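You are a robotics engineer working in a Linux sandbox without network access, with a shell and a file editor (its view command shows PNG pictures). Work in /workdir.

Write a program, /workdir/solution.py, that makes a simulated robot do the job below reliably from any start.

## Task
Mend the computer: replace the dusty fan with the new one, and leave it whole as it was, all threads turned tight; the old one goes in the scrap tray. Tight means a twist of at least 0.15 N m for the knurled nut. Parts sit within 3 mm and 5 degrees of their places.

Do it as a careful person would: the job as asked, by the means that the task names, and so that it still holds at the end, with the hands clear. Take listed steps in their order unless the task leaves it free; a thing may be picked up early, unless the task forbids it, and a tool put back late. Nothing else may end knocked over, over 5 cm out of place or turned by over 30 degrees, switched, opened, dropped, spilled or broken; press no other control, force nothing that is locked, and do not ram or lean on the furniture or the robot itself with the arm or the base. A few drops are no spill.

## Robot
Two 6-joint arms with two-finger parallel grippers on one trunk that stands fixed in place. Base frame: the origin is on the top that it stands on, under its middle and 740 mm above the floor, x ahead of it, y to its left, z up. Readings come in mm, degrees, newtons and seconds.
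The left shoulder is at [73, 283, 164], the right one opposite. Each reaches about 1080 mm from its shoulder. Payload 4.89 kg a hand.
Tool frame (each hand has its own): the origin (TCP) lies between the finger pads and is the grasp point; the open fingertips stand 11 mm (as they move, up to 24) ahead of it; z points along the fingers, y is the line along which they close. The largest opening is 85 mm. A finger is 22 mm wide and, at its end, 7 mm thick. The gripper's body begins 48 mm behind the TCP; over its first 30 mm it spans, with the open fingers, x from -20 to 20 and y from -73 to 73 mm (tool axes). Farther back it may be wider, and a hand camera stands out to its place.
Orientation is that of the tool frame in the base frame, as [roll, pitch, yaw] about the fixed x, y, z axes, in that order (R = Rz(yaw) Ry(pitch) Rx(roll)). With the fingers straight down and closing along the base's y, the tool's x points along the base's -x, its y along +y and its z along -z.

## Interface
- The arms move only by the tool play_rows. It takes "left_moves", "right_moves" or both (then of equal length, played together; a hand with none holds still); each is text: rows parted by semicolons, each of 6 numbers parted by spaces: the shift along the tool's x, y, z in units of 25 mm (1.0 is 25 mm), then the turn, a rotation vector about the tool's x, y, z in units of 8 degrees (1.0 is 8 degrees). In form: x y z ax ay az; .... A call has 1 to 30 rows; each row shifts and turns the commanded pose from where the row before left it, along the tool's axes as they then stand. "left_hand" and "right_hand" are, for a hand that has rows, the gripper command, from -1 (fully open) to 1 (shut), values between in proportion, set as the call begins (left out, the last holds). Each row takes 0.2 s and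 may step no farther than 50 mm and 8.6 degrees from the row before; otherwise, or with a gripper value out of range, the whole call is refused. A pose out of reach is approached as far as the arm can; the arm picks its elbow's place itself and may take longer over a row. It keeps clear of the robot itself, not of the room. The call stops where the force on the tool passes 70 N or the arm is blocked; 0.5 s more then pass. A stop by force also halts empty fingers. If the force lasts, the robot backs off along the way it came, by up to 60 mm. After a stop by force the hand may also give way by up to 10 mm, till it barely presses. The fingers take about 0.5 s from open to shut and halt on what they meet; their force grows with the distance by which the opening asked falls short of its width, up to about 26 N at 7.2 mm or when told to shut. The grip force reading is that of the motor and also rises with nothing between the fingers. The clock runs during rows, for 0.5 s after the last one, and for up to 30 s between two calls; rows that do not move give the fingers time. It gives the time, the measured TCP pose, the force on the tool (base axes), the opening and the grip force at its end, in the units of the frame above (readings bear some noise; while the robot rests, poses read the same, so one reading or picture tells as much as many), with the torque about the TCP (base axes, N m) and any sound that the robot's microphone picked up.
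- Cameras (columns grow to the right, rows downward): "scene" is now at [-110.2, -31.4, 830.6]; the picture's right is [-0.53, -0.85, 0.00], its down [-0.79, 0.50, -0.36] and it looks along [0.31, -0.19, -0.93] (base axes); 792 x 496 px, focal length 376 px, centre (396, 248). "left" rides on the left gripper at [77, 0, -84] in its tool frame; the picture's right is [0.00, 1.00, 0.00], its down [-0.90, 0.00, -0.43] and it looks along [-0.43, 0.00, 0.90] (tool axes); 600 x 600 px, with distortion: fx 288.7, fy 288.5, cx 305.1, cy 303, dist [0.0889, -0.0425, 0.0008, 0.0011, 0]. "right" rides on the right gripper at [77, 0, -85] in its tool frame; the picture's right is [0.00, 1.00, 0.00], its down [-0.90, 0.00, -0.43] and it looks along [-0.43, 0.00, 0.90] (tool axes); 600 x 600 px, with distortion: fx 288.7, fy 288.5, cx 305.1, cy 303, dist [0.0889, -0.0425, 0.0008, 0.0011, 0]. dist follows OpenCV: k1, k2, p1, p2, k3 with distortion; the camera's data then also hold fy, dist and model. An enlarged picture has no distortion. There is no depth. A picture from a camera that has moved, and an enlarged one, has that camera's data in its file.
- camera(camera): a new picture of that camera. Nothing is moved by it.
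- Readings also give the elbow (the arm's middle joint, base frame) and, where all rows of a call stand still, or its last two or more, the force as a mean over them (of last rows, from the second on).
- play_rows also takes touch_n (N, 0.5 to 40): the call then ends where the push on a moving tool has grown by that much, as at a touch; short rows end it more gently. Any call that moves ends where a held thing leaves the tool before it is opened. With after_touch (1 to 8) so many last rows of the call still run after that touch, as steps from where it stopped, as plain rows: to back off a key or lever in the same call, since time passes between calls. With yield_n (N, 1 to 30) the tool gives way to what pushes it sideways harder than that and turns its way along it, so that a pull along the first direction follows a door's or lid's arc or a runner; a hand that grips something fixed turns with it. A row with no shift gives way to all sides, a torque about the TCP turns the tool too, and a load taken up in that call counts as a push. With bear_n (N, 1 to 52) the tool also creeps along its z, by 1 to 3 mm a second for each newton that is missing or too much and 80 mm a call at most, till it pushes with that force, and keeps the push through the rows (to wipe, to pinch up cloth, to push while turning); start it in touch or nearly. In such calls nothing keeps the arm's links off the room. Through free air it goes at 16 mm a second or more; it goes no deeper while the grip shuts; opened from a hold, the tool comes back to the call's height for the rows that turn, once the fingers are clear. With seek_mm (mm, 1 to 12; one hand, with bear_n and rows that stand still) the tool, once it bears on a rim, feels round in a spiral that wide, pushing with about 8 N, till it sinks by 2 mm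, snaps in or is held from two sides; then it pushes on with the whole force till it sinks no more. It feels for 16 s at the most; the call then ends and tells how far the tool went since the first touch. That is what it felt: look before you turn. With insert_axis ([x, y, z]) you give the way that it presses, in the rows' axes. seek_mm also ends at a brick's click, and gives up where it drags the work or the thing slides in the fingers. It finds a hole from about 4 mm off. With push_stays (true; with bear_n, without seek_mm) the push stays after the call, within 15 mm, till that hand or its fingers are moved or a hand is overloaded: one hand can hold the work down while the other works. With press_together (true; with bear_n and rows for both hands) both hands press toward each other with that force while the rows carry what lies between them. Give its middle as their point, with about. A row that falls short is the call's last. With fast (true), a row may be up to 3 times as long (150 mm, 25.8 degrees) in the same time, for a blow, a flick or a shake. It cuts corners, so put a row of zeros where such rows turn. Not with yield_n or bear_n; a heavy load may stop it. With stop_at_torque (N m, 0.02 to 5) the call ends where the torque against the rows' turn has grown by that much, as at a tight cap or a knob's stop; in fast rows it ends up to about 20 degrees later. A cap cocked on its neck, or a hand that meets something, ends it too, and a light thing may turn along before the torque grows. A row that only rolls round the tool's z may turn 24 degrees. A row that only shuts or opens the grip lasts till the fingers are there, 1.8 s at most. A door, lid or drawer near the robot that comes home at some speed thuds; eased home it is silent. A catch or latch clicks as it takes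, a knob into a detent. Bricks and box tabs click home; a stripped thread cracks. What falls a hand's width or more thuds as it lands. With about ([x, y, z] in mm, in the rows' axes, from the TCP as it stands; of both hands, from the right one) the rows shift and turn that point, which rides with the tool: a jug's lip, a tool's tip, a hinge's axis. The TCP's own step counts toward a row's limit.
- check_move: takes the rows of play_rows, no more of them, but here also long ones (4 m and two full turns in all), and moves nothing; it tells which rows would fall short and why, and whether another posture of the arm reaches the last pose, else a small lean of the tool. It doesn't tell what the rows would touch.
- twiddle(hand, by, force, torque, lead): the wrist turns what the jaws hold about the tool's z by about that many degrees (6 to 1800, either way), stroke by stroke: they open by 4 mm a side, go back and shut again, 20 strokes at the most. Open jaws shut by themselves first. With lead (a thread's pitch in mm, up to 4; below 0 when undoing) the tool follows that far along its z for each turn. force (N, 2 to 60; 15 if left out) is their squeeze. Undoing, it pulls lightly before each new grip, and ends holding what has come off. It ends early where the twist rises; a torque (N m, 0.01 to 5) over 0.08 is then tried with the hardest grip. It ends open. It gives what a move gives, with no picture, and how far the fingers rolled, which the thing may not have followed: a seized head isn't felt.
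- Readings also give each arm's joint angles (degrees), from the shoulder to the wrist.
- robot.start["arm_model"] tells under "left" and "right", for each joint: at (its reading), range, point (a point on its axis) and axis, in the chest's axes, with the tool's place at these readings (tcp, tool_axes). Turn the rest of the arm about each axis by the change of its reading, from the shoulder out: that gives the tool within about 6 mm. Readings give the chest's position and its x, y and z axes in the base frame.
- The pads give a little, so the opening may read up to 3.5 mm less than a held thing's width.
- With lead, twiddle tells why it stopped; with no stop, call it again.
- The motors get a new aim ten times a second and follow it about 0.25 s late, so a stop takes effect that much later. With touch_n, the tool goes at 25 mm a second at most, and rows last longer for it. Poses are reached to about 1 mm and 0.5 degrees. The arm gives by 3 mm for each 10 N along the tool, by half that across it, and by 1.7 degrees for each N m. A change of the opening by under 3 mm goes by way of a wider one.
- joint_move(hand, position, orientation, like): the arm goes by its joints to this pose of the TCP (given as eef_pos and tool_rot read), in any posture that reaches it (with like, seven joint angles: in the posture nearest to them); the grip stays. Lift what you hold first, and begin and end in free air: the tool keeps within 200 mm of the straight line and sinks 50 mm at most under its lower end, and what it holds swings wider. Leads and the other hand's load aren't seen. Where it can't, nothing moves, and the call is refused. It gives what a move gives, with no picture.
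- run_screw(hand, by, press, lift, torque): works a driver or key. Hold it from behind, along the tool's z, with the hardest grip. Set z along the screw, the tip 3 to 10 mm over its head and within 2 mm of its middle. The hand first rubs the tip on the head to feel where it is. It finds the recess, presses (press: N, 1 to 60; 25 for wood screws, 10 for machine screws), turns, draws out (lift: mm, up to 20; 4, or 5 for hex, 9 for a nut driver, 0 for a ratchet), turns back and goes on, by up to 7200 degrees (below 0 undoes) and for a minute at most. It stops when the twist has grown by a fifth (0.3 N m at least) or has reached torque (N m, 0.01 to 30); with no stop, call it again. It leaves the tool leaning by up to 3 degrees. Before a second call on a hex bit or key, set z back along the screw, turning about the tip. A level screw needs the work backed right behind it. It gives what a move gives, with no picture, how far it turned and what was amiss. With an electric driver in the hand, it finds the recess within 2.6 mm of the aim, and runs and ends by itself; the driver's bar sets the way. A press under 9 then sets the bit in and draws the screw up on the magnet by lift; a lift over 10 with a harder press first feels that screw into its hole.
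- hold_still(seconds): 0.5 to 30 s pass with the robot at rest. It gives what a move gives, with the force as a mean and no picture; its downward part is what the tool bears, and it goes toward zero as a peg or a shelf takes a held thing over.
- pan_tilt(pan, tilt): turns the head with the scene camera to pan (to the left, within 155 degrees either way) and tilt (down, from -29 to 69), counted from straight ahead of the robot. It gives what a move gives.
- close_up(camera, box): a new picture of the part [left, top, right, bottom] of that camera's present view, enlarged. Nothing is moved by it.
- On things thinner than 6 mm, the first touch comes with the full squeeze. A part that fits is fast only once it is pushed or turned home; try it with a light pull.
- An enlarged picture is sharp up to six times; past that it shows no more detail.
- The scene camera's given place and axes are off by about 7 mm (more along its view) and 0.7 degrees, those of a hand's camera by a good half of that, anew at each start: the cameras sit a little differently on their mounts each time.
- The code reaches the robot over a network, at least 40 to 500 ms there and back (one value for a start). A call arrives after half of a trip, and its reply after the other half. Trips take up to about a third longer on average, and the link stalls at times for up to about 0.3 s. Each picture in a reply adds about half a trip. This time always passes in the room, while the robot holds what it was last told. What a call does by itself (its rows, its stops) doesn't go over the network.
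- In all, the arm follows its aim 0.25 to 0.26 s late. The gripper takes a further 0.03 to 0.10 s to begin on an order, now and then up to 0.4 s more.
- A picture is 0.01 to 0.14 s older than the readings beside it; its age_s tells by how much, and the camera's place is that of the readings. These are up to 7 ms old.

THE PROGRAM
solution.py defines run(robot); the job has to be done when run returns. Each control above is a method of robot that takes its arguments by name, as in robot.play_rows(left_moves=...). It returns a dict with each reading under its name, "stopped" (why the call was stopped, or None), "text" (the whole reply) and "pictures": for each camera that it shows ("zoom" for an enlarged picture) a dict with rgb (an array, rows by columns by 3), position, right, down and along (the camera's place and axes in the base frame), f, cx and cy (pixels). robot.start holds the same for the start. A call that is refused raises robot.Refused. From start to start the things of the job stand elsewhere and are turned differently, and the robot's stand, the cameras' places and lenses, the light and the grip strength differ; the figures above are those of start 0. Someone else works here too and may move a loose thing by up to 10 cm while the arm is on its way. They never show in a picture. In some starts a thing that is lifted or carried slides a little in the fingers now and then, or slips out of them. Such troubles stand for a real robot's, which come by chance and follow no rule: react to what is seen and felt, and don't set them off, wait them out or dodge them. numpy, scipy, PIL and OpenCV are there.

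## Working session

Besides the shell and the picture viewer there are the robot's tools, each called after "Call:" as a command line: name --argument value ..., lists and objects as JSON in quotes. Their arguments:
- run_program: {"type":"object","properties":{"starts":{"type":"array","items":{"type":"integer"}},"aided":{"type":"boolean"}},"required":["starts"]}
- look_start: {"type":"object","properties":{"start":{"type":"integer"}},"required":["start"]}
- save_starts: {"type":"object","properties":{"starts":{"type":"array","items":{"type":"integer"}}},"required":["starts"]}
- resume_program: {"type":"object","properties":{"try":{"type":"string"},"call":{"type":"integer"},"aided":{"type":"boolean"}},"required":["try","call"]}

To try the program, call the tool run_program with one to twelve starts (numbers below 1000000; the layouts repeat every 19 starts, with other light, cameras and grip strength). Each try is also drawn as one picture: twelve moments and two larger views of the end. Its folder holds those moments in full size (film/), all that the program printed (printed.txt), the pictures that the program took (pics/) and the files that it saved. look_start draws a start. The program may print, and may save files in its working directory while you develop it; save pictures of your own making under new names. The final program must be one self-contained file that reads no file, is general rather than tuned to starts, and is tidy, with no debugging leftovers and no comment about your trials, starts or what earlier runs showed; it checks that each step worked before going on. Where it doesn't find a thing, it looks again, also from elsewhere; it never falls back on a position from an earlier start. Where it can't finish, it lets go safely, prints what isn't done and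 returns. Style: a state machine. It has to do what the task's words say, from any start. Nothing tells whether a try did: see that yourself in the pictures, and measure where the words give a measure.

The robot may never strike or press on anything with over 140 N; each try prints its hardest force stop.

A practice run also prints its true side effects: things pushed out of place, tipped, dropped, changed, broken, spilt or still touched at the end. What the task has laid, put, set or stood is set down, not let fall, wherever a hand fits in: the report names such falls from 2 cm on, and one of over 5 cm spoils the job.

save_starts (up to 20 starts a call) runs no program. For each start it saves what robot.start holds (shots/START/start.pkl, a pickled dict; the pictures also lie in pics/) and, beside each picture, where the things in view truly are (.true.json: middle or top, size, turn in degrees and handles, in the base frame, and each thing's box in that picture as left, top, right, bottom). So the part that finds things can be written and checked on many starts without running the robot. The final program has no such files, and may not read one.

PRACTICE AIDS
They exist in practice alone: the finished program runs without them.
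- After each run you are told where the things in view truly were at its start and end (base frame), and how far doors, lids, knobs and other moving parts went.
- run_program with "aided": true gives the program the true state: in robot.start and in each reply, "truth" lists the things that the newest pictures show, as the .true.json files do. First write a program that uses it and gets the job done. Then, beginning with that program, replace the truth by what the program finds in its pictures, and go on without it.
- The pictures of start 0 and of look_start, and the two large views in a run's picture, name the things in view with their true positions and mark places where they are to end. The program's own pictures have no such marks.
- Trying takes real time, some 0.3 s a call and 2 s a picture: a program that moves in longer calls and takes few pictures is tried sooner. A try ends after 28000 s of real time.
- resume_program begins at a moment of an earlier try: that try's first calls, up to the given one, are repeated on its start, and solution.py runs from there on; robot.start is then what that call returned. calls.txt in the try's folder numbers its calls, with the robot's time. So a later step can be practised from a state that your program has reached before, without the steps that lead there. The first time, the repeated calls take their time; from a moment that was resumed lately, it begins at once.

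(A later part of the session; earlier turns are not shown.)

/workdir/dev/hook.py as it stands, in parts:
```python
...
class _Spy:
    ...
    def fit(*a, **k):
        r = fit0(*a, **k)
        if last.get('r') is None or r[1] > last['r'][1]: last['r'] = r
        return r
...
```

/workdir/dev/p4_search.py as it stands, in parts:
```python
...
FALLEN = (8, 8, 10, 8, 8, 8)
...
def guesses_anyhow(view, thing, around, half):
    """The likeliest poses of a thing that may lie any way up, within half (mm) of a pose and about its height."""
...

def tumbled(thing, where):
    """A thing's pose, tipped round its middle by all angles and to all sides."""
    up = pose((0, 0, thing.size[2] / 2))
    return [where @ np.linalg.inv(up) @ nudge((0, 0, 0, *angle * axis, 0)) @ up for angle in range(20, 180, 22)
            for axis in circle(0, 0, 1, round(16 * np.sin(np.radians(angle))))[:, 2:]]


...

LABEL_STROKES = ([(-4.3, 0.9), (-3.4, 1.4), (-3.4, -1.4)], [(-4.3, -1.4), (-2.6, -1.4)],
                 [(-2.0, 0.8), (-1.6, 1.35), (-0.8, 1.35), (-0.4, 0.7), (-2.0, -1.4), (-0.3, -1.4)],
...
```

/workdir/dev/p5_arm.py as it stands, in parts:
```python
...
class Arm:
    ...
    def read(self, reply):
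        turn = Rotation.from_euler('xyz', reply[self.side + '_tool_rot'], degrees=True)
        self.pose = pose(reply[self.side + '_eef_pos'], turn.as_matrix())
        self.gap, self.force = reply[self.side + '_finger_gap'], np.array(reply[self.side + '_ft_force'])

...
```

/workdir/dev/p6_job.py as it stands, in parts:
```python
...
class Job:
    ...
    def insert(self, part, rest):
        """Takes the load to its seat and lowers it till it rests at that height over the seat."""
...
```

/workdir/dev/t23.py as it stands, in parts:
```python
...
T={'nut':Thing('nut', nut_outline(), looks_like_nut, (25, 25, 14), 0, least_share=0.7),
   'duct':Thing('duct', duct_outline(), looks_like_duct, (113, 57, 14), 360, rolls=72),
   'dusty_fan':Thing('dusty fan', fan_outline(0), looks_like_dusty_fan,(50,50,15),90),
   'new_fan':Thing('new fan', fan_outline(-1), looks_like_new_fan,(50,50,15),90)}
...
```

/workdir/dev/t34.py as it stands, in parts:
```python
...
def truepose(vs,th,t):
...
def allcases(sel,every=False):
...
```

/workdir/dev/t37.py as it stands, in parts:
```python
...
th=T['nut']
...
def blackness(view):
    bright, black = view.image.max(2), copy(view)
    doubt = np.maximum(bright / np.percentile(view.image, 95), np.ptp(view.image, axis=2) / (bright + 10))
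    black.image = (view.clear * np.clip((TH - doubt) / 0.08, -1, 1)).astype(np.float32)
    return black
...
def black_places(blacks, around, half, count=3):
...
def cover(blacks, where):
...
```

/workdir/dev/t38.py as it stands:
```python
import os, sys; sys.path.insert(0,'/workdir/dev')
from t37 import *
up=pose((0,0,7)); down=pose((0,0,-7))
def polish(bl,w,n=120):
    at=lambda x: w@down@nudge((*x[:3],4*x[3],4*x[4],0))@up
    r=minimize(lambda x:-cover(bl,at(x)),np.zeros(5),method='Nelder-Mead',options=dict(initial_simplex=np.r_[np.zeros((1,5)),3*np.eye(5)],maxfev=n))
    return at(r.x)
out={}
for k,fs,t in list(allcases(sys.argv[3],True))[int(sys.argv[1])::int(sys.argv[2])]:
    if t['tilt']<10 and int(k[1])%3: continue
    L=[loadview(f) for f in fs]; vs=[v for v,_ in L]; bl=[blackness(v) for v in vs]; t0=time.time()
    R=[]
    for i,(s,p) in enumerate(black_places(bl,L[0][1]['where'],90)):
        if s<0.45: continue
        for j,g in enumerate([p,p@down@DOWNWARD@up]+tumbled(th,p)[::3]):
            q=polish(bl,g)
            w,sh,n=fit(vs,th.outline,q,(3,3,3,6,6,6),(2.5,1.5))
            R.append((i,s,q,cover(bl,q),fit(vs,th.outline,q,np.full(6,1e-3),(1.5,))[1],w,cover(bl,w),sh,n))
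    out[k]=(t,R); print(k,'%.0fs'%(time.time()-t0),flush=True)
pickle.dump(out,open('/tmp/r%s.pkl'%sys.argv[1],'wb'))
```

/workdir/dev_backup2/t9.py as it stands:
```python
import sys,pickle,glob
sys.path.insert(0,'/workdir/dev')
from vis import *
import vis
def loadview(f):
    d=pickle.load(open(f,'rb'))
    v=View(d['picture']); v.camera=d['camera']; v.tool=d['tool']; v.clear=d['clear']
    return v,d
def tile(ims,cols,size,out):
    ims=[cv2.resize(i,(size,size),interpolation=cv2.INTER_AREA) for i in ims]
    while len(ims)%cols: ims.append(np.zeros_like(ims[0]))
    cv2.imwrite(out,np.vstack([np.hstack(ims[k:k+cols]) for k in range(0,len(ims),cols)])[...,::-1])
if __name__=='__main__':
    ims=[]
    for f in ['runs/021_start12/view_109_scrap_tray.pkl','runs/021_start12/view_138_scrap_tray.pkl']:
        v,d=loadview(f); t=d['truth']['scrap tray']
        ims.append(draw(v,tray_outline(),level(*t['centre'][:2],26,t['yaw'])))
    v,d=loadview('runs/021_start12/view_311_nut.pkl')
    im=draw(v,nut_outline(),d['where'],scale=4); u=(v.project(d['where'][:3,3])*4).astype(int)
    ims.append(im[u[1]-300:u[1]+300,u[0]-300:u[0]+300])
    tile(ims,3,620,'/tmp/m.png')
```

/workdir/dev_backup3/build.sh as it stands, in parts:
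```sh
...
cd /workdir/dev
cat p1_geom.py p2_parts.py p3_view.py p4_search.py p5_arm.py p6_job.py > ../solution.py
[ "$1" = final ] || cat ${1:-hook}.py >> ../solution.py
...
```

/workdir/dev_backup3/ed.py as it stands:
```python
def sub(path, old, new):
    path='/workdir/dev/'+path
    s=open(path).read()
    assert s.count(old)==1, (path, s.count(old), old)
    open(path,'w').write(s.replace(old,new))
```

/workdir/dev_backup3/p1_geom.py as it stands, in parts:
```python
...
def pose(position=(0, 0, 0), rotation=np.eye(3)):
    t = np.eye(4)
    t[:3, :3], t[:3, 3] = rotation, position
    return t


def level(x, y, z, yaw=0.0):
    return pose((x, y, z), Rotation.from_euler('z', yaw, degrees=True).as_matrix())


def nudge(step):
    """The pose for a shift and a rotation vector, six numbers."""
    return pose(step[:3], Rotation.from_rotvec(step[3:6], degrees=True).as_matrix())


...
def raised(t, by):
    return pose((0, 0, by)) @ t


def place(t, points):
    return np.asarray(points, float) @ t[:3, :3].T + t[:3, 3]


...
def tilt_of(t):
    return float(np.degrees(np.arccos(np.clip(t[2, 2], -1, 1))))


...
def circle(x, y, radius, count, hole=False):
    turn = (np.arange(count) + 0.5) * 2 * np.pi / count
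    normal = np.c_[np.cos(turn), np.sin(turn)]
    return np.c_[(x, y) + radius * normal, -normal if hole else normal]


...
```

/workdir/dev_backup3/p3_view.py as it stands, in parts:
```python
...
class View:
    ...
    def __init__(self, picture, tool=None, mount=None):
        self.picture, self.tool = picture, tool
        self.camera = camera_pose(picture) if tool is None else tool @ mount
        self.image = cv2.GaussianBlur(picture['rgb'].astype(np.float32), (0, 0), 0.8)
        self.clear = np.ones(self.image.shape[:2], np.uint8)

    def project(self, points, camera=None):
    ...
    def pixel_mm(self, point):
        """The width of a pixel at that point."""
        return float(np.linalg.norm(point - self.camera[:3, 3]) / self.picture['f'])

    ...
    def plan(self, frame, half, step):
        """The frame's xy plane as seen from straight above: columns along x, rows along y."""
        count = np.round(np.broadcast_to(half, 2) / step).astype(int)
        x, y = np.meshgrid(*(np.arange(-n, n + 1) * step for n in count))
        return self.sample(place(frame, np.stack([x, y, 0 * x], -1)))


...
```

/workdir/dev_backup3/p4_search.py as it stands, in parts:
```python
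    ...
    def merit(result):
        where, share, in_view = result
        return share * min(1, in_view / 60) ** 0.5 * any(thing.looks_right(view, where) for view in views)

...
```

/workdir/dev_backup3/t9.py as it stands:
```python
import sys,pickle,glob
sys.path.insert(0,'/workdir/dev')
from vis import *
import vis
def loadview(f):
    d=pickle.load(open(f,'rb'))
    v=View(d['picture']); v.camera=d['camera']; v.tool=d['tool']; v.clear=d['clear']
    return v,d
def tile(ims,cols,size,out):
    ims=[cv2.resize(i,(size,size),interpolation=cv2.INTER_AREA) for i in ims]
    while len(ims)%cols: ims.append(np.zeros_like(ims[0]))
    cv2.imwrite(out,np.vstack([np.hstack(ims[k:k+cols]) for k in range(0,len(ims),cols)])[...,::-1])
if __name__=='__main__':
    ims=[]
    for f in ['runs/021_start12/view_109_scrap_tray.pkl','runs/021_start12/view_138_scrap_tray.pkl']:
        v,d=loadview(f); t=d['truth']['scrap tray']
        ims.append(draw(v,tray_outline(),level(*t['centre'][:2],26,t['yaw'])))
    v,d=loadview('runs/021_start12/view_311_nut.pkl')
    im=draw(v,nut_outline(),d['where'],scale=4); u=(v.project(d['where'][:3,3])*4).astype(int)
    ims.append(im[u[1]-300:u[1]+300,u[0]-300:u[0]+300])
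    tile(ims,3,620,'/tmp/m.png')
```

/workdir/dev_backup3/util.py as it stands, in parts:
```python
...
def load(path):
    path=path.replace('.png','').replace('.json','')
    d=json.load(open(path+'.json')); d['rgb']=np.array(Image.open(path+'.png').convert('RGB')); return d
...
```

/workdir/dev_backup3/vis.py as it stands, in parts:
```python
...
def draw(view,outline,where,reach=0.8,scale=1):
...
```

```bash
cd /workdir; sed -i 's/^up=pose/DOWNWARD=pose(rotation=np.diag([1.,-1,-1])); up=pose/' dev/t38.py; export OMP_NUM_THREADS=1; (timeout 560 python3 dev/t38.py 0 2 . > /tmp/o0.txt 2>&1 &) ; timeout 560 python3 dev/t38.py 1 2 . > /tmp/o1.txt 2>&1; sleep 5; tail -3 /tmp/o0.txt /tmp/o1.txt; wc -l /tmp/o?.txt; cat dev/t23.py | head -40
```

```text
  43 /tmp/o0.txt
  46 /tmp/o1.txt
  89 total
import os, sys; sys.path.insert(0,'/workdir/dev')
from t9 import *
import re,collections,time
cv2.setNumThreads(1)
np.set_printoptions(suppress=True,precision=1,linewidth=200)
N = {'nut': 'knurled nut', 'duct': 'air duct', 'dusty_fan': 'dusty fan', 'new_fan': 'fan'}
T={'nut':Thing('nut', nut_outline(), looks_like_nut, (25, 25, 14), 0, least_share=0.7),
   'duct':Thing('duct', duct_outline(), looks_like_duct, (113, 57, 14), 360, rolls=72),
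   'dusty_fan':Thing('dusty fan', fan_outline(0), looks_like_dusty_fan,(50,50,15),90),
   'new_fan':Thing('new fan', fan_outline(-1), looks_like_new_fan,(50,50,15),90)}
def cases(pat='runs/*/fallen_*'):
    g=collections.OrderedDict()
    for f in sorted(glob.glob(pat)):
        m=re.match(r'runs/(.*)/fallen_(\d{3})(\d?)_(.*).pkl',f)
        g.setdefault((m[1],m[2],m[4]),[]).append(f)
    seen=set()
    for k,fs in g.items():
        d=pickle.load(open(fs[0],'rb')); t=d['truth'].get(N[k[2]])
        key=(k[0],k[2],(*(round(x/10) for x in t["centre"]),round(t["tilt"]/10)) if t else None)
        if key in seen or len(fs)<3: continue
        seen.add(key); yield k,fs,t
if __name__=='__main__':
    part,n=int(sys.argv[1]),int(sys.argv[2]); sel=sys.argv[3] if len(sys.argv)>3 else ''
    vis.DEBUG=bool(os.environ.get('D'))
    for k,fs,t in [c for c in cases() if re.search(sel,' '.join(c[0]))][part::n]:
        vs=[loadview(f) for f in fs]; around=level(*vs[0][1]['where'][:2,3],35); t0=time.time()
        w=detect_fallen([v for v,_ in vs],T[k[2]],around,80,lambda w:True)
        if w is None: print(*k,'NONE',t['centre'],t['tilt'],'%.0fs'%(time.time()-t0),flush=True); continue
        c=place(w,(0,0,-T[k[2]].size[2]/2)); sh=fit([v for v,_ in vs],T[k[2]].outline,w,FALLEN,(0.8,))[1]
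        ok=np.linalg.norm(c-t['centre'])<3 and abs(tilt_of(w)-t['tilt'])<4
        print(*k,'ok ' if ok else 'BAD',c-t['centre'],'tilt %.0f/%d share %.2f'%(tilt_of(w),t['tilt'],sh),'%.0fs'%(time.time()-t0),flush=True)tail: option used in invalid context -- 3
```

```bash
cd /workdir; tail -n 3 /tmp/o0.txt; tail -n 3 /tmp/o1.txt; ls -la /tmp/r?.pkl; pgrep -f t38; cat dev/t9.py; cat dev/vis.py | head -30
```

```text
('032_start111', '268', 'nut') 11s
('032_start111', '343', 'nut') 17s
('032_start111', '735', 'nut') 18s
('032_start111', '219', 'nut') 14s
('032_start111', '314', 'nut') 20s
('032_start111', '352', 'nut') 4s
-rw-r--r-- 1 agent agent 1070405 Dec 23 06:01 /tmp/r0.pkl
-rw-r--r-- 1 agent agent 1085861 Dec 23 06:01 /tmp/r1.pkl
import sys,pickle,glob
sys.path.insert(0,'/workdir/dev')
from vis import *
import vis
def loadview(f):
    d=pickle.load(open(f,'rb'))
    v=View(d['picture']); v.camera=d['camera']; v.tool=d['tool']; v.clear=d['clear']
    return v,d
def tile(ims,cols,size,out):
    ims=[cv2.resize(i,(size,size),interpolation=cv2.INTER_AREA) for i in ims]
    while len(ims)%cols: ims.append(np.zeros_like(ims[0]))
    cv2.imwrite(out,np.vstack([np.hstack(ims[k:k+cols]) for k in range(0,len(ims),cols)])[...,::-1])
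if __name__=='__main__':
    ims=[]
    for f in ['runs/021_start12/view_109_scrap_tray.pkl','runs/021_start12/view_138_scrap_tray.pkl']:
        v,d=loadview(f); t=d['truth']['scrap tray']
        ims.append(draw(v,tray_outline(),level(*t['centre'][:2],26,t['yaw'])))
    v,d=loadview('runs/021_start12/view_311_nut.pkl')
    im=draw(v,nut_outline(),d['where'],scale=4); u=(v.project(d['where'][:3,3])*4).astype(int)
    ims.append(im[u[1]-300:u[1]+300,u[0]-300:u[0]+300])
    tile(ims,3,620,'/tmp/m.png')
import os
DEBUG=False
_d=os.path.dirname(__file__)
for _f in ('p1_geom','p2_parts','p3_view','p4_search'):
    if os.path.exists(f'{_d}/{_f}.py'): exec(compile(open(f'{_d}/{_f}.py').read(),f'{_d}/{_f}.py','exec'))
def draw(view,outline,where,reach=0.8,scale=1):
    im=cv2.resize(view.picture['rgb'],None,fx=scale,fy=scale,interpolation=cv2.INTER_CUBIC)
    cl=cv2.resize(view.clear,None,fx=scale,fy=scale,interpolation=cv2.INTER_NEAREST)==0
    im[cl]=(im[cl]*0.6+np.array([60,0,60])).astype(np.uint8)
    m=Matches(view,outline,where,reach)
    for u in view.project(place(where,showing(outline,where,view)[:,:3])): cv2.circle(im,tuple(((u+.5)*scale-.5).round().astype(int).tolist()),1,(255,0,0),-1)
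    if len(m.points):
        ok=np.abs(m.misses(where))<max(0.45,0.7*m.pixel)
        for u in view.project(place(where,m.points[ok,:3])): cv2.circle(im,tuple(((u+.5)*scale-.5).round().astype(int).tolist()),1,(0,255,0),-1)
    return im
def desc(T): return '%s yaw %.2f tilt %.2f'%(T[:3,3].round(2),yaw_of(T),tilt_of(T))
```

```bash
cd /workdir; cat > dev/t39.py <<'E'
import os, sys; sys.path.insert(0,'/workdir/dev')
from t23 import *
D={}
for f in ('/tmp/r0.pkl','/tmp/r1.pkl'): D.update(pickle.load(open(f,'rb')))
def ev(name,merit,which,show=False):
    bad=[];ms=[];fp=[]
    for k,(t,R) in D.items():
        r=max(R,key=merit); w=r[which]
        d=np.linalg.norm(place(w,(0,0,-7))-t['centre']); a=abs(tilt_of(w)-t['tilt'])
        ms.append(merit(r))
        oth=[merit(q) for q in R if np.linalg.norm(place(q[which],(0,0,-7))-t['centre'])>15]
        if oth: fp.append(max(oth))
        if d>3 or a>10: bad.append((k[:2],round(d,1),round(tilt_of(w)),t['tilt'],'cov %.2f sh %.2f'%(r[6],r[7])))
    print(name,len(bad),'of',len(D),'min merit',np.sort(ms)[:6].round(2).tolist(),'fp',np.sort(fp)[::-1][:6].round(2).tolist())
    if show:
        for b in bad: print('   ',b)
# i,s,q,cover q,share q,w,cover w,share w,n
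ev('cover q',lambda r:r[3],2)
ev('cover+share q',lambda r:r[3]+r[4],2)
ev('share',lambda r:r[7],5)
ev('cover w',lambda r:r[6],5)
for a in (0.5,1,2): ev('share+%g cover'%a,lambda r:r[7]+a*r[6],5,a==1)
E
python3 dev/t39.py
```

```text
cover q 51 of 89 min merit [0.550000011920929, 0.550000011920929, 0.550000011920929, 0.5600000023841858, 0.6000000238418579, 0.6200000047683716] fp [2.2200000286102295, 1.850000023841858, 1.309999942779541, 1.2200000286102295, 1.149999976158142, 1.1399999856948853]
cover+share q 29 of 89 min merit [1.17, 1.24, 1.25, 1.28, 1.28, 1.34] fp [2.22, 1.85, 1.77, 1.68, 1.65, 1.64]
share 12 of 89 min merit [0.64, 0.64, 0.65, 0.66, 0.67, 0.67] fp [0.64, 0.64, 0.62, 0.61, 0.61, 0.61]
cover w 48 of 89 min merit [0.5400000214576721, 0.5400000214576721, 0.550000011920929, 0.5600000023841858, 0.5899999737739563, 0.6100000143051147] fp [2.2200000286102295, 1.850000023841858, 1.2999999523162842, 1.2200000286102295, 1.1399999856948853, 1.1399999856948853]
share+0.5 cover 12 of 89 min merit [0.94, 0.96, 0.97, 0.99, 1.0, 1.03] fp [1.19, 1.16, 1.12, 1.12, 1.11, 1.1]
share+1 cover 15 of 89 min merit [1.21, 1.25, 1.27, 1.28, 1.33, 1.35] fp [2.22, 1.85, 1.8, 1.71, 1.69, 1.66]
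    (('029_start102', '448'), np.float64(6.0), 112, 90, 'cov 0.64 sh 0.72')
    (('029_start102', '524'), np.float64(5.1), 120, 90, 'cov 0.56 sh 0.72')
    (('029_start117', '285'), np.float64(3.5), 105, 90, 'cov 0.60 sh 0.65')
    (('029_start117', '351'), np.float64(4.3), 117, 90, 'cov 0.61 sh 0.66')
    (('032_start106', '174'), np.float64(346.8), 31, 90, 'cov 2.22 sh 0.00')
    (('032_start108', '134'), np.float64(4.2), 159, 180, 'cov 1.01 sh 0.68')
    (('032_start108', '301'), np.float64(5.6), 167, 90, 'cov 0.70 sh 0.68')
    (('032_start111', '120'), np.float64(139.4), 162, 0, 'cov 1.29 sh 0.51')
    (('029_start102', '473'), np.float64(8.2), 116, 90, 'cov 0.55 sh 0.67')
    (('029_start117', '331'), np.float64(5.1), 114, 90, 'cov 0.68 sh 0.65')
    (('032_start104', '381'), np.float64(65.3), 172, 180, 'cov 1.14 sh 0.53')
    (('032_start108', '154'), np.float64(2.4), 147, 180, 'cov 0.99 sh 0.73')
    (('032_start108', '592'), np.float64(2.0), 149, 180, 'cov 0.93 sh 0.72')
    (('032_start111', '314'), np.float64(88.7), 172, 122, 'cov 1.14 sh 0.55')
    (('032_start111', '352'), np.float64(2.3), 140, 122, 'cov 0.84 sh 0.71')
share+2 cover 21 of 89 min merit [1.76, 1.83, 1.84, 1.88, 1.92, 1.94] fp [4.44, 3.7, 3.09, 2.9, 2.83, 2.8]
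```

```bash
cd /workdir; cat > dev/t40.py <<'E'
import os, sys; sys.path.insert(0,'/workdir/dev')
from t34 import *
D={}
for f in ('/tmp/r0.pkl','/tmp/r1.pkl'): D.update(pickle.load(open(f,'rb')))
C={k:fs for k,fs,t in allcases('.',True)}
ims=[];th=T['nut']
for k,(t,R) in D.items():
    r=max(R,key=lambda r:r[7]); w=r[5]
    d=np.linalg.norm(place(w,(0,0,-7))-t['centre']); a=abs(tilt_of(w)-t['tilt'])
    if d>3 or a>10:
        vs=[loadview(f)[0] for f in C[k]]
        tw,tsh,n=truepose(vs,th,t)
        print(k[:2],'%.1f'%d,round(tilt_of(w)),t['tilt'],t['centre'],'cov %.2f sh %.2f'%(r[6],r[7]),'true sh %.2f'%tsh, 'pix %.2f'%vs[0].pixel_mm(w[:3,3]))
        if len(ims)<32 and (t['tilt'],k[0]) not in ims[:0]:
          for v in vs:
            u=v.project(np.array(t['centre'],float)).round().astype(int); rr=int(24/v.pixel_mm(w[:3,3]))
            im=np.pad(v.picture['rgb'],((rr,rr),(rr,rr),(0,0)))[u[1]:u[1]+2*rr,u[0]:u[0]+2*rr]
            ims.append((255*(im/255.)**0.6).astype(np.uint8))
tile(ims,8,220,'/tmp/m.png')
E
python3 dev/t40.py
```

```text
('029_start102', '448') 6.0 112 90 [229.0, 106.0, 33.0] cov 0.64 sh 0.72 true sh 0.71 pix 0.37
('029_start102', '524') 5.1 120 90 [229.0, 106.0, 33.0] cov 0.56 sh 0.72 true sh 0.69 pix 0.37
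('029_start117', '351') 4.3 117 90 [298.0, 13.0, 23.0] cov 0.61 sh 0.66 true sh 0.78 pix 0.38
('032_start108', '134') 1.8 12 180 [201.0, 110.0, 28.0] cov 0.95 sh 0.74 true sh 0.90 pix 0.37
('032_start108', '301') 5.6 167 90 [200.0, 163.0, 38.0] cov 0.70 sh 0.68 true sh 0.80 pix 0.38
('029_start102', '473') 8.2 116 90 [229.0, 106.0, 33.0] cov 0.55 sh 0.67 true sh 0.65 pix 0.36
('029_start117', '331') 5.1 114 90 [298.0, 13.0, 23.0] cov 0.68 sh 0.65 true sh 0.82 pix 0.41
('032_start104', '381') 4.3 23 180 [245.0, 7.0, 17.0] cov 0.82 sh 0.64 true sh 0.82 pix 0.40
('032_start108', '154') 2.4 147 180 [202.0, 110.0, 28.0] cov 0.99 sh 0.73 true sh 0.91 pix 0.38
('032_start108', '592') 2.0 149 180 [140.0, 5.0, 17.0] cov 0.93 sh 0.72 true sh 0.96 pix 0.39
('032_start111', '314') 4.7 149 122 [148.0, 100.0, 35.0] cov 0.79 sh 0.64 true sh 0.86 pix 0.37
('032_start111', '352') 2.3 140 122 [148.0, 100.0, 35.0] cov 0.84 sh 0.71 true sh 0.86 pix 0.42
```

View /tmp/m.png

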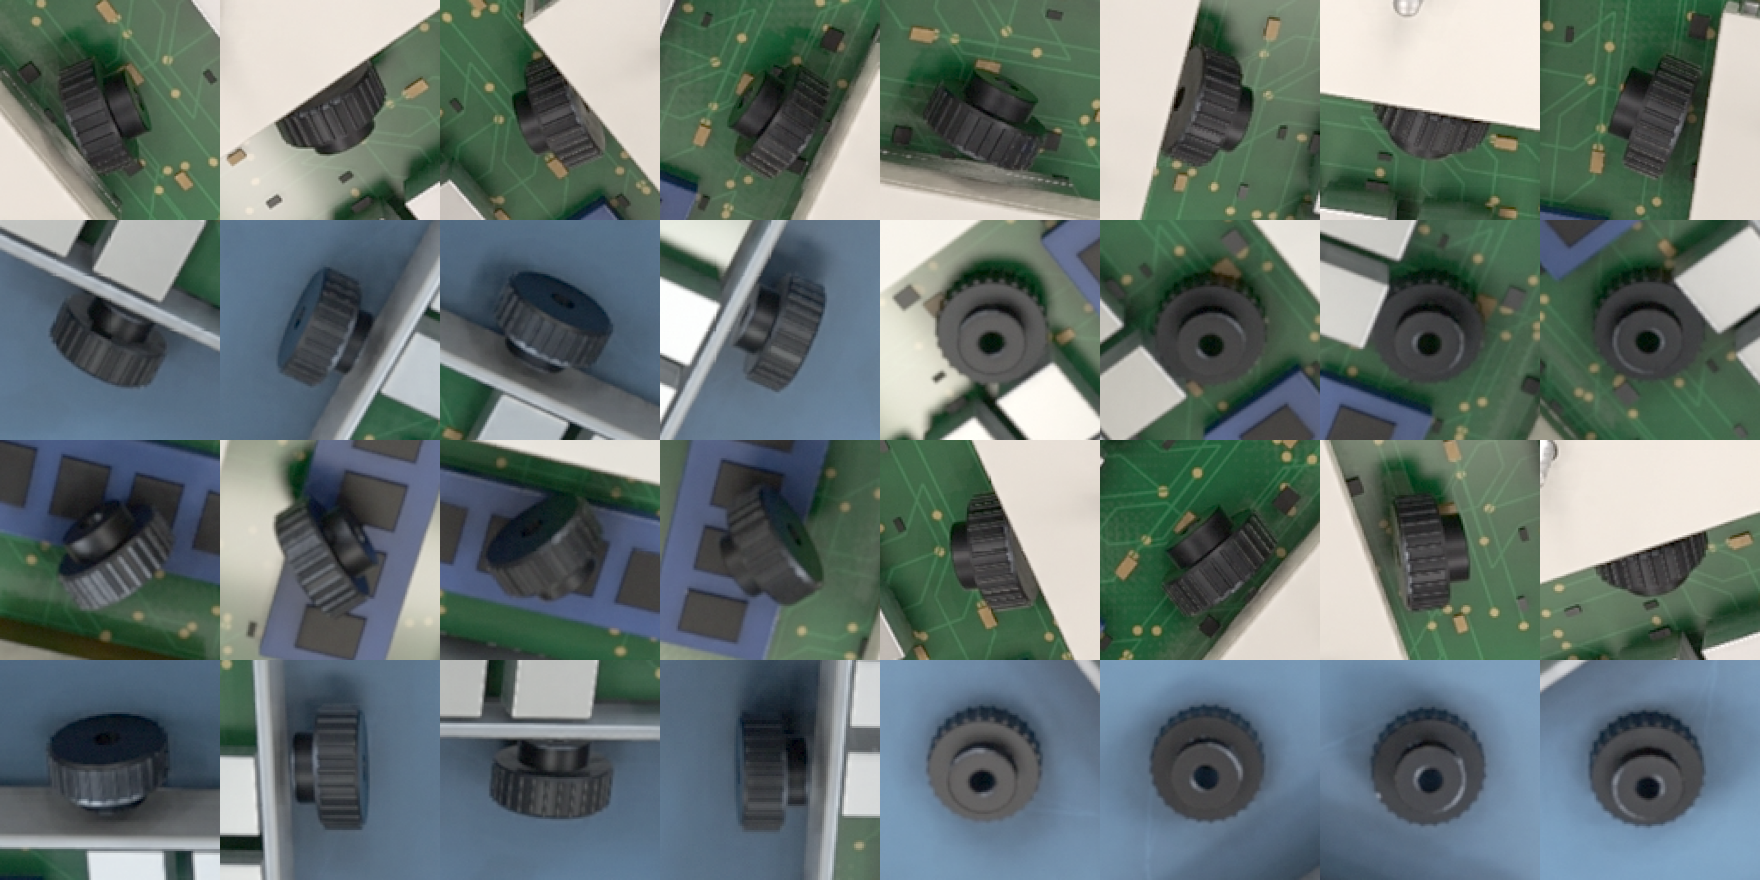

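```bash
cd /workdir; cat > dev/t41.py <<'E'
import os, sys; sys.path.insert(0,'/workdir/dev')
from t37 import *
up=pose((0,0,7)); down=pose((0,0,-7))
def tumbled2(where):
    mid=level(*place(where,(0,0,-7)))
    return [mid @ nudge((0, 0, 0, *angle * axis, 0)) @ up for angle in range(0, 181, 30)
            for axis in circle(0, 0, 1, max(1,round(12 * np.sin(np.radians(angle)))))[:, 2:]]
out={}
for k,fs,t in list(allcases(sys.argv[3],True))[int(sys.argv[1])::int(sys.argv[2])]:
    if t['tilt']<10 and int(k[1])%3: continue
    L=[loadview(f) for f in fs]; vs=[v for v,_ in L]; bl=[blackness(v) for v in vs]; t0=time.time()
    R=[]
    for i,(s,p) in enumerate(black_places(bl,L[0][1]['where'],90)):
        if s<0.5: continue
        for rnd in range(3):
            res=[fit(vs,th.outline,g,(3,3,5,8,8,8),(4.,2.5,1.5)) for g in tumbled2(p)]
            w,sh,n=max(res,key=lambda r:r[1]*min(1,r[2]/60)**.5)
            R.append((i,s,rnd,w,sh,n,cover(bl,w)))
            moved=np.linalg.norm(place(w,(0,0,-7))-place(p,(0,0,-7))); p=w
            if sh>0.85 or moved<1.5: break
        if sh>0.85: break
    r=max(R,key=lambda r:r[4]); w=r[3]
    d=np.linalg.norm(place(w,(0,0,-7))-t['centre']); a=abs(tilt_of(w)-t['tilt'])
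    out[k]=(t,R); print(*k[:2],'BAD' if d>3 or a>10 else 'ok ','%.1f'%d,round(tilt_of(w)),t['tilt'],' '.join('%d:%.2f'%(r[0],r[4]) for r in R),'%.0fs'%(time.time()-t0),flush=True)
pickle.dump(out,open('/tmp/s%s.pkl'%sys.argv[1],'wb'))
E
export OMP_NUM_THREADS=1; (timeout 570 python3 dev/t41.py 0 2 . > /tmp/o0.txt 2>&1 &) ; timeout 570 python3 dev/t41.py 1 2 . > /tmp/o1.txt 2>&1; sleep 5; cat /tmp/o0.txt /tmp/o1.txt | awk '$3=="BAD" || $6>30'; cat /tmp/o?.txt | wc -l
```

```text
028_start120 111 ok  0.3 89 90 0:0.88 7s
028_start120 379 ok  0.6 88 90 0:0.84 0:0.86 12s
028_start121 351 ok  0.4 179 180 0:0.94 7s
028_start121 404 ok  1.6 88 90 0:0.80 0:0.80 16s
029_start100 094 ok  0.4 179 180 0:0.97 8s
029_start102 404 ok  0.8 122 121 0:0.85 1:0.51 2:0.41 23s
029_start102 448 BAD 7.0 116 90 0:0.72 1:0.55 1:0.58 1:0.61 2:0.45 35s
029_start102 524 BAD 7.5 152 90 0:0.67 1:0.60 1:0.59 2:0.55 22s
029_start103 453 ok  1.0 178 180 0:0.97 8s
029_start103 501 ok  0.8 88 90 0:0.91 6s
029_start117 285 ok  1.1 88 90 0:0.81 0:0.81 1:0.43 1:0.52 1:0.51 2:0.48 2:0.49 54s
029_start117 351 BAD 6.2 122 90 0:0.65 0:0.69 1:0.47 21s
031_start100 143 ok  0.8 120 119 0:0.82 0:0.83 1:0.47 1:0.48 1:0.51 2:0.42 2:0.42 2:0.48 56s
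031_start100 181 ok  1.2 119 119 0:0.84 0:0.85 1:0.44 1:0.49 1:0.51 2:0.55 2:0.55 51s
031_start102 098 ok  0.8 88 90 0:0.90 6s
032_start104 406 ok  1.4 87 90 0:0.68 0:0.70 15s
032_start104 443 ok  1.3 92 90 0:0.79 7s
032_start104 507 ok  0.5 90 90 0:0.87 8s
032_start106 122 ok  0.4 40 42 0:0.85 0:0.86 13s
032_start106 174 ok  1.0 95 90 0:0.83 0:0.82 1:0.35 1:0.39 1:0.46 2:0.41 2:0.44 2:0.44 54s
032_start106 217 ok  0.7 90 90 0:0.86 6s
032_start108 134 ok  0.6 179 180 0:0.90 7s
032_start108 179 ok  0.7 178 180 0:0.96 6s
032_start108 252 ok  0.6 89 90 0:0.85 5s
032_start108 301 ok  0.7 90 90 0:0.81 0:0.81 0:0.81 1:0.52 1:0.53 30s
032_start108 382 ok  0.5 178 180 0:0.98 8s
028_start120 349 ok  0.6 178 180 0:0.96 7s
028_start120 400 ok  0.6 88 90 0:0.86 6s
028_start121 105 ok  0.6 89 90 0:0.82 0:0.87 12s
028_start121 375 ok  1.0 88 90 0:0.81 0:0.78 12s
029_start102 384 ok  0.7 122 121 0:0.82 0:0.90 13s
029_start102 424 ok  0.7 120 121 0:0.82 0:0.84 1:0.53 1:0.58 1:0.62 2:0.58 43s
029_start102 473 BAD 110.1 113 90 0:0.67 1:0.63 1:0.71 2:0.46 2:0.52 2:0.50 40s
029_start103 428 ok  0.4 88 90 0:0.85 6s
029_start103 476 ok  1.4 87 90 0:0.85 0:0.89 12s
029_start117 331 BAD 4.4 124 90 0:0.68 5s
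031_start100 122 ok  0.3 123 121 0:0.84 0:0.87 14s
031_start100 163 ok  0.7 119 119 0:0.85 0:0.83 1:0.56 1:0.57 1:0.59 2:0.42 2:0.39 52s
031_start102 121 ok  0.6 88 90 0:0.83 0:0.89 15s
032_start104 381 ok  0.8 179 180 0:0.84 0:0.82 1:0.53 1:0.58 1:0.54 32s
032_start104 435 ok  1.6 90 90 0:0.69 0:0.65 15s
032_start104 486 ok  0.8 88 90 0:0.86 6s
032_start106 145 ok  0.8 86 90 0:0.75 0:0.88 11s
032_start106 198 ok  1.0 92 90 0:0.83 0:0.84 14s
032_start108 114 ok  0.4 179 180 0:0.87 7s
032_start108 154 ok  0.5 179 180 0:0.91 7s
032_start108 203 ok  0.5 89 90 0:0.86 7s
032_start108 281 BAD 7.9 126 90 0:0.66 1:0.61 1:0.56 2:0.58 2:0.59 34s
032_start108 405 ok  0.9 87 90 0:0.84 0:0.81 13s
032_start108 498 ok  0.9 87 90 0:0.77 0:0.81 11s
032_start108 592 ok  0.4 178 180 0:0.96 6s
032_start108 650 ok  0.7 179 180 0:0.94 7s
032_start108 691 ok  0.6 179 180 0:0.97 7s
032_start108 734 ok  0.6 179 180 0:0.95 8s
032_start108 787 ok  0.4 89 90 0:0.81 6s
032_start111 162 ok  1.0 54 57 0:0.89 5s
77
```

```bash
cd /workdir; cat > dev/t42.py <<'E'
import os, sys; sys.path.insert(0,'/workdir/dev')
from t37 import *
up=pose((0,0,7)); down=pose((0,0,-7))
def tumbled2(where):
    mid=level(*place(where,(0,0,-7)))
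    return [mid @ nudge((0, 0, 0, *angle * axis, 0)) @ up for angle in range(0, 181, 30)
            for axis in circle(0, 0, 1, max(1,round(14 * np.sin(np.radians(angle)))))[:, 2:]]
for k,fs,t in list(allcases(sys.argv[3],True))[int(sys.argv[1])::int(sys.argv[2])]:
    L=[loadview(f) for f in fs]; vs=[v for v,_ in L]; bl=[blackness(v) for v in vs]; t0=time.time()
    s,p=next(black_places(bl,L[0][1]['where'],90))
    print(*k[:2],t['tilt'],'place err',place(p,(0,0,-7))-t['centre'],'%.2f'%s)
    for dz in (0,-6,6):
        res=sorted([fit(vs,th.outline,g,(3,3,5,8,8,8),(4.,2.5,1.5)) for g in tumbled2(raised(p,dz))],key=lambda r:-r[1])
        print('    dz',dz,' | '.join('%.2f c%.2f d%.1f t%.0f'%(sh,cover(bl,w),np.linalg.norm(place(w,(0,0,-7))-t['centre']),tilt_of(w)) for w,sh,n in res[:4]),flush=True)
E
export OMP_NUM_THREADS=1; S='102 (448|524|473)|117 (351|331|285)|108 281|104 (406|435)'; (timeout 570 python3 dev/t42.py 0 2 "$S" > /tmp/o0.txt 2>&1 &) ; timeout 570 python3 dev/t42.py 1 2 "$S" > /tmp/o1.txt 2>&1; sleep 25; cat /tmp/o0.txt /tmp/o1.txt
```

```text
029_start102 448 90 place err [-1.3  1.4  6.9] 0.78
    dz 0 0.70 c0.40 d6.1 t119 | 0.69 c0.47 d6.7 t122 | 0.69 c0.61 d7.7 t116 | 0.68 c0.43 d6.8 t156
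    dz -6 0.72 c0.42 d3.1 t124 | 0.70 c0.49 d3.1 t120 | 0.70 c0.42 d2.3 t155 | 0.70 c0.40 d3.1 t123
    dz 6 0.72 c0.40 d11.8 t86 | 0.69 c0.40 d13.4 t119 | 0.68 c0.38 d13.5 t118 | 0.68 c0.39 d13.3 t122
029_start102 524 90 place err [-1.6  2.4  6.9] 0.78
    dz 0 0.66 c0.37 d6.9 t92 | 0.65 c0.33 d7.8 t118 | 0.65 c0.42 d7.6 t123 | 0.64 c0.41 d6.2 t156
    dz -6 0.66 c0.42 d4.4 t122 | 0.65 c0.38 d3.7 t168 | 0.65 c0.50 d2.8 t121 | 0.63 c0.39 d3.8 t123
    dz 6 0.66 c0.25 d14.1 t122 | 0.66 c0.28 d14.3 t121 | 0.65 c0.33 d11.1 t93 | 0.65 c0.32 d12.0 t89
029_start117 331 90 place err [-1.6 -1.5  4.3] 0.81
    dz 0 0.74 c0.51 d1.3 t89 | 0.69 c0.59 d5.9 t127 | 0.69 c0.50 d4.5 t120 | 0.68 c0.58 d6.2 t120
    dz -6 0.79 c0.49 d2.8 t88 | 0.66 c0.45 d3.0 t122 | 0.66 c0.42 d3.3 t85 | 0.65 c0.55 d3.2 t118
    dz 6 0.67 c0.40 d9.8 t122 | 0.66 c0.47 d9.3 t122 | 0.64 c0.53 d8.9 t127 | 0.64 c0.52 d10.6 t82
032_start104 406 90 place err [ 1.   1.2 -5.5] 0.93
    dz 0 0.71 c0.61 d1.2 t89 | 0.65 c0.33 d4.6 t157 | 0.64 c0.61 d1.3 t88 | 0.64 c0.33 d4.6 t156
    dz -6 0.62 c0.19 d9.5 t146 | 0.61 c0.47 d8.9 t98 | 0.61 c0.29 d10.6 t117 | 0.60 c0.17 d10.6 t151
    dz 6 0.72 c0.60 d1.1 t87 | 0.67 c0.60 d1.3 t87 | 0.58 c0.37 d1.6 t127 | 0.58 c0.34 d1.5 t157
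032_start108 281 90 place err [-0.1 -0.8 -8.3] 0.72
    dz 0 0.62 c0.70 d11.5 t58 | 0.61 c0.73 d9.4 t90 | 0.60 c0.68 d8.2 t88 | 0.59 c0.88 d7.2 t118
    dz -6 0.59 c0.72 d16.7 t95 | 0.58 c0.67 d12.6 t91 | 0.58 c0.58 d17.0 t119 | 0.57 c0.63 d13.0 t61
    dz 6 0.81 c0.92 d1.1 t85 | 0.79 c0.92 d1.0 t89 | 0.62 c0.95 d2.1 t176 | 0.61 c0.92 d1.5 t155
029_start102 473 90 place err [-2.   1.2 10.9] 0.78
    dz 0 0.67 c0.47 d9.1 t120 | 0.65 c0.38 d9.5 t92 | 0.65 c0.34 d10.7 t121 | 0.65 c0.33 d9.8 t118
    dz -6 0.67 c0.52 d5.8 t113 | 0.66 c0.38 d4.8 t89 | 0.66 c0.38 d5.1 t157 | 0.66 c0.31 d3.3 t123
    dz 6 0.70 c0.26 d19.9 t95 | 0.70 c0.30 d16.5 t90 | 0.69 c0.43 d14.7 t126 | 0.68 c0.28 d19.9 t93
029_start117 285 90 place err [0.4 0.5 4.3] 0.85
    dz 0 0.81 c0.51 d1.2 t88 | 0.68 c0.52 d4.7 t121 | 0.66 c0.47 d3.8 t129 | 0.65 c0.52 d4.3 t158
    dz -6 0.83 c0.52 d0.9 t89 | 0.69 c0.46 d1.7 t140 | 0.68 c0.41 d2.8 t116 | 0.67 c0.42 d1.5 t118
    dz 6 0.63 c0.54 d8.2 t92 | 0.61 c0.49 d9.2 t149 | 0.60 c0.42 d10.4 t91 | 0.60 c0.37 d8.6 t88
029_start117 351 90 place err [-0.8  0.1  8.3] 0.87
    dz 0 0.66 c0.41 d6.6 t88 | 0.65 c0.51 d8.5 t152 | 0.64 c0.45 d7.9 t122 | 0.64 c0.42 d7.8 t120
    dz -6 0.79 c0.48 d1.1 t89 | 0.65 c0.50 d2.6 t153 | 0.64 c0.47 d1.5 t86 | 0.64 c0.46 d3.4 t120
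    dz 6 0.63 c0.39 d12.8 t121 | 0.59 c0.40 d13.5 t119 | 0.58 c0.47 d10.7 t150 | 0.58 c0.42 d12.0 t154
032_start104 435 90 place err [ 1.  -0.8 -5.5] 0.96
    dz 0 0.64 c0.47 d6.8 t94 | 0.64 c0.46 d5.5 t158 | 0.64 c0.46 d6.6 t154 | 0.63 c0.46 d4.8 t151
    dz -6 0.64 c0.40 d11.5 t92 | 0.63 c0.67 d5.9 t98 | 0.63 c0.28 d10.6 t92 | 0.63 c0.42 d8.3 t145
    dz 6 0.73 c0.70 d1.0 t85 | 0.62 c0.67 d0.9 t90 | 0.61 c0.60 d1.4 t121 | 0.61 c0.61 d0.5 t126
```

```bash
cd /workdir; diff dev_backup3/p4_search.py dev/p4_search.py; ls runs/*/fallen_* | sed 's/.*fallen_[0-9]*_//' | sort | uniq -c
```

```text
130c130
< def detect_fallen(views, thing, around, half):
---
> def detect_fallen(views, thing, around, half, has_room):
132,134c132,136
<     def merit(result):
<         where, share, in_view = result
<         return share * min(1, in_view / 60) ** 0.5 * any(thing.looks_right(view, where) for view in views)
---
>     def fitted(seen_in, guesses, reaches):
>         for guess in guesses:
>             where, share, in_view = fit(seen_in, thing.outline, guess, FALLEN, reaches)
>             if any(thing.looks_right(view, where) for view in views) and (len(seen_in) == 1 or has_room(where)):
>                 yield share * min(1, in_view / 60) ** 0.5, where
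136,137c138,139
<     def best(count, seen_in, guesses, reaches):
<         return sorted((fit(seen_in, thing.outline, guess, FALLEN, reaches) for guess in guesses), key=merit)[-count:]
---
>     def ranked(results):
>         return sorted(results, key=lambda result: -result[0])
139c141
<     winner = (around, 0, 0)
---
>     results, places = [(0, around)], []
141,146c143,151
<         singles = best(6, [view], guesses_anyhow(view, thing, around, half), (4.0, 2.0, 0.8))
<         winner = max([winner] + best(1, views, [where for where, _, _ in singles], (6.0, 3.0, 1.5)), key=merit)
<         if merit(winner) > 0.88:
<             return winner[0]
<     winner = max([winner] + best(1, views, tumbled(thing, winner[0]), (6.0, 3.0, 1.5)), key=merit)
<     return winner[0] if merit(winner) > 0.72 else None
---
>         singles = ranked(fitted([view], guesses_anyhow(view, thing, around, half), (4.0, 2.0, 0.8)))[:6]
>         results = ranked([*results, *fitted(views, [where for _, where in singles], (6.0, 3.0, 1.5))])
>         if results[0][0] > 0.88:
>             return results[0][1]
>     for merit, where in results:
>         if merit > 0.5 and len(places) < 3 and all(apart(where, other) > thing.size[0] for other in places):
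>             places.append(where)
>             results = ranked([*results, *fitted(views, tumbled(thing, where), (6.0, 3.0, 1.5))])
>     return results[0][1] if results[0][0] > 0.72 else None
    182 duct.pkl
    124 dusty_fan.pkl
    114 new_fan.pkl
    840 nut.pkl
```

```bash
cd /workdir/dev; python3 - <<'E'
s=open('p4_search.py').read()
a=s.index('def tumbled('); b=s.index('LABEL_STROKES =')
new='''def tumbled(thing, middle):
    """Poses of a thing round its middle, tipped by all angles and to all sides."""
    return [pose(middle) @ nudge((0, 0, 0, *angle * axis, 0)) @ pose((0, 0, thing.size[2] / 2))
            for angle in range(0, 181, 30)
            for axis in circle(0, 0, 1, max(1, round(14 * np.sin(np.radians(angle)))))[:, 2:]]


def ranked(views, thing, guesses, spread, reaches):
    """The poses that guesses lead to in pictures, each with how well it fits, the best first."""
    results = []
    for guess in guesses:
        where, share, in_view = fit(views, thing.outline, guess, spread, reaches)
        right = any(thing.looks_right(view, where) for view in views)
        results.append((right * share * min(1, in_view / 60) ** 0.5, where))
    return sorted(results, key=lambda result: -result[0])


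def fallen_by_outline(views, thing, around, half):
    """From pictures taken from several sides: the pose of a thing that may lie any way up, or None."""
    best = (0.72, None)
    for view in views:
        singles = ranked([view], thing, guesses_anyhow(view, thing, around, half), FALLEN, (4.0, 2.0, 0.8))
        results = ranked(views, thing, [where for _, where in singles[:6]], FALLEN, (6.0, 3.0, 1.5))
        best = max([best] + results, key=lambda result: result[0])
        if best[0] > 0.88:
            break
    return best[1]


def black_spots(views, around, half):
    """Where pictures from several sides agree on something black of the nut's size: scores with points."""
    step, rim, heights = 2, 8, np.arange(-30, 50, 4)
    scores = []
    for z in heights:
        plans = []
        for view in views:
            rgb, clear = view.plan(raised(around, z), half + rim * step, step)
            doubt = np.maximum(rgb.max(2) / view.white, np.ptp(rgb, axis=2) / (rgb.max(2) + 10))
            plans.append(clear * np.clip((0.34 - doubt) / 0.08, -1, 1))
        near, wide = (cv2.GaussianBlur(np.mean(plans, axis=0), (0, 0), size / step) for size in (5, 12))
        scores.append((near - 0.7 * wide)[rim:-rim, rim:-rim])
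    best, height = np.max(scores, axis=0), heights[np.argmax(scores, axis=0)]
    for _ in range(3):
        v, u = np.unravel_index(best.argmax(), best.shape)
        if best[v, u] > 0.5:
            yield best[v, u], place(around, (u * step - half, v * step - half, height[v, u] - 2))
        cv2.circle(best, (int(u), int(v)), 24 // step, -1, -1)


def fallen_by_colour(views, thing, around, half):
    """The same for the nut, whose outline alone is too small to be told from the parts on the board."""
    best = (1.0, None)
    for blackness, middle in black_spots(views, around, half):
        for rise in (0, -6, 6):
            guesses = tumbled(thing, middle + (0, 0, rise))
            merit, where = ranked(views, thing, guesses, (3, 3, 5, 8, 8, 8), (4.0, 2.5, 1.5))[0]
            best = max(best, (merit + blackness / 2, where), key=lambda result: result[0])
            if merit > 0.8:
                return where
    return best[1]


'''
open('p4_search.py','w').write(s[:a]+new+s[b:])
from ed import sub
sub('p3_view.py',"""        self.clear = np.ones(self.image.shape[:2], np.uint8)
""","""        self.white = np.percentile(self.image[::4, ::4], 95)
        self.clear = np.ones(self.image.shape[:2], np.uint8)
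""")
E
cd /workdir; cat > dev/t43.py <<'E'
import os, sys; sys.path.insert(0,'/workdir/dev')
from t34 import *
import vis
th=T['nut']
r0=vis.ranked; b0=vis.black_spots; log=[]
def rk(*a):
    r=r0(*a); log.append('%.2f'%r[0][0]); return r
def bs(*a):
    for s,p in b0(*a): log.append('[b%.2f d%.0f]'%(s,np.linalg.norm(p-t['centre']))); yield s,p
vis.ranked=rk; vis.black_spots=bs
for k,fs,t in list(allcases(sys.argv[3],True))[int(sys.argv[1])::int(sys.argv[2])]:
    if t['tilt']<10 and int(k[1])%3: continue
    L=[loadview(f) for f in fs]; vs=[v for v,_ in L]; t0=time.time(); log.clear()
    w=fallen_by_colour(vs,th,L[0][1]['where'],90)
    if w is None: print(*k[:2],'NONE',t['tilt'],*log,flush=True); continue
    d=np.linalg.norm(place(w,(0,0,-7))-t['centre']); a=abs(tilt_of(w)-t['tilt'])
    print(*k[:2],'BAD' if d>3 or a>10 else 'ok ','%.1f'%d,round(tilt_of(w)),t['tilt'],*log,'%.0fs'%(time.time()-t0),flush=True)
E
export OMP_NUM_THREADS=1; (python3 dev/t43.py 0 2 . > /tmp/o0.txt 2>&1 &) ; python3 dev/t43.py 1 2 . > /tmp/o1.txt 2>&1; while pgrep -f t43.py >/dev/null; do sleep 2; done;  cat /tmp/o0.txt /tmp/o1.txt | awk '$3!="ok" || NF>11'; cat /tmp/o?.txt | wc -l
```

```text
Still running in the background as job /tmp/bash_jobs.1000/7e6723dff45f (pid 10492).
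```

```bash
sleep 60; cat /tmp/o0.txt /tmp/o1.txt | awk '$3!="ok" || NF>11'; cat /tmp/o?.txt | wc -l; pgrep -af t43
```

```text
029_start102 448 BAD 3.1 124 90 [b0.78 d7] 0.70 0.72 0.72 [b0.59 d91] 0.57 0.58 0.55 [b0.57 d88] 0.47 0.46 0.44 65s
029_start102 524 BAD 4.4 122 90 [b0.78 d7] 0.66 0.66 0.66 [b0.59 d88] 0.55 0.56 0.57 [b0.54 d90] 0.61 0.53 0.56 64s
029_start117 351 ok  1.1 89 90 [b0.88 d8] 0.66 0.79 0.63 [b0.53 d50] 0.51 0.51 0.42 52s
032_start104 406 ok  1.1 87 90 [b0.93 d6] 0.71 0.62 0.72 20s
032_start104 443 ok  1.2 92 90 [b0.94 d2] 0.78 0.70 0.79 24s
032_start108 462 ok  0.9 94 90 [b0.95 d2] 0.80 0.66 0.79 22s
032_start111 343 BAD 4.3 91 122 [b0.78 d109] 0.58 0.59 0.55 [b0.78 d132] 0.64 0.57 0.59 [b0.77 d6] 0.70 0.70 0.74 76s
029_start102 473 BAD 19.9 95 90 [b0.78 d11] 0.67 0.67 0.70 [b0.57 d111] 0.59 0.62 0.57 [b0.56 d45] 0.44 0.54 0.46 63s
029_start117 331 ok  2.8 88 90 [b0.82 d5] 0.74 0.79 0.67 24s
031_start100 210 BAD 1.9 17 28 [b0.75 d6] 0.80 0.64 0.63 [b0.54 d37] 0.44 0.53 0.49 59s
032_start104 435 ok  1.0 85 90 [b0.96 d6] 0.64 0.64 0.73 23s
032_start108 281 ok  1.1 85 90 [b0.72 d8] 0.62 0.59 0.81 26s
032_start111 314 NONE 122 [b0.75 d8] 0.62 0.62 0.63 [b0.72 d85] 0.57 0.56 0.59 [b0.51 d118] 0.51 0.45 0.48
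032_start111 352 BAD 6.7 116 122 [b0.77 d4] 0.69 0.71 0.71 15s
89
```

```bash
kill -- -$(cat /tmp/bash_jobs.1000/7e6723dff45f/pid); cd /workdir; cat > dev/t44.py <<'E'
import os, sys; sys.path.insert(0,'/workdir/dev')
from t34 import *
th=T['nut']; ims=[]
for k,fs,t in list(allcases(sys.argv[1],True)):
    L=[loadview(f) for f in fs]; vs=[v for v,_ in L]
    tw,tsh,n=truepose(vs,th,t)
    P=sorted(black_spots(vs,L[0][1]['where'],90),key=lambda r:np.linalg.norm(r[1]-t['centre']))
    print(k[:2],t['tilt'],'true share %.2f'%tsh,'spot err',P[0][1]-t['centre'])
    for v in vs:
        im=draw(v,th.outline,tw,1.5,scale=2)
        u=(2*v.project(np.array(t['centre'],float))).round().astype(int); rr=int(2*26/v.pixel_mm(tw[:3,3]))
        im=np.pad(im,((rr,rr),(rr,rr),(0,0)))[u[1]:u[1]+2*rr,u[0]:u[0]+2*rr]
        ims.append((255*(im/255.)**0.6).astype(np.uint8))
tile(ims,8,220,'/tmp/m.png')
E
OMP_NUM_THREADS=1 python3 dev/t44.py '111 (314|343|352)|100 210|102 (473|448)'
```

```text
('029_start102', '448') 90 true share 0.71 spot err [-1.3  1.4  6.9]
('029_start102', '473') 90 true share 0.65 spot err [-2.   1.2 10.9]
('031_start100', '210') 28 true share 0.96 spot err [-6.3  0.5  0.8]
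('032_start111', '314') 122 true share 0.86 spot err [ 1.7 -6.1  4.3]
('032_start111', '343') 122 true share 0.90 spot err [-0.3 -4.1 -3.7]
('032_start111', '352') 122 true share 0.86 spot err [ 1.7 -4.1  0.3]bash: kill: (-10492) - No such process
```

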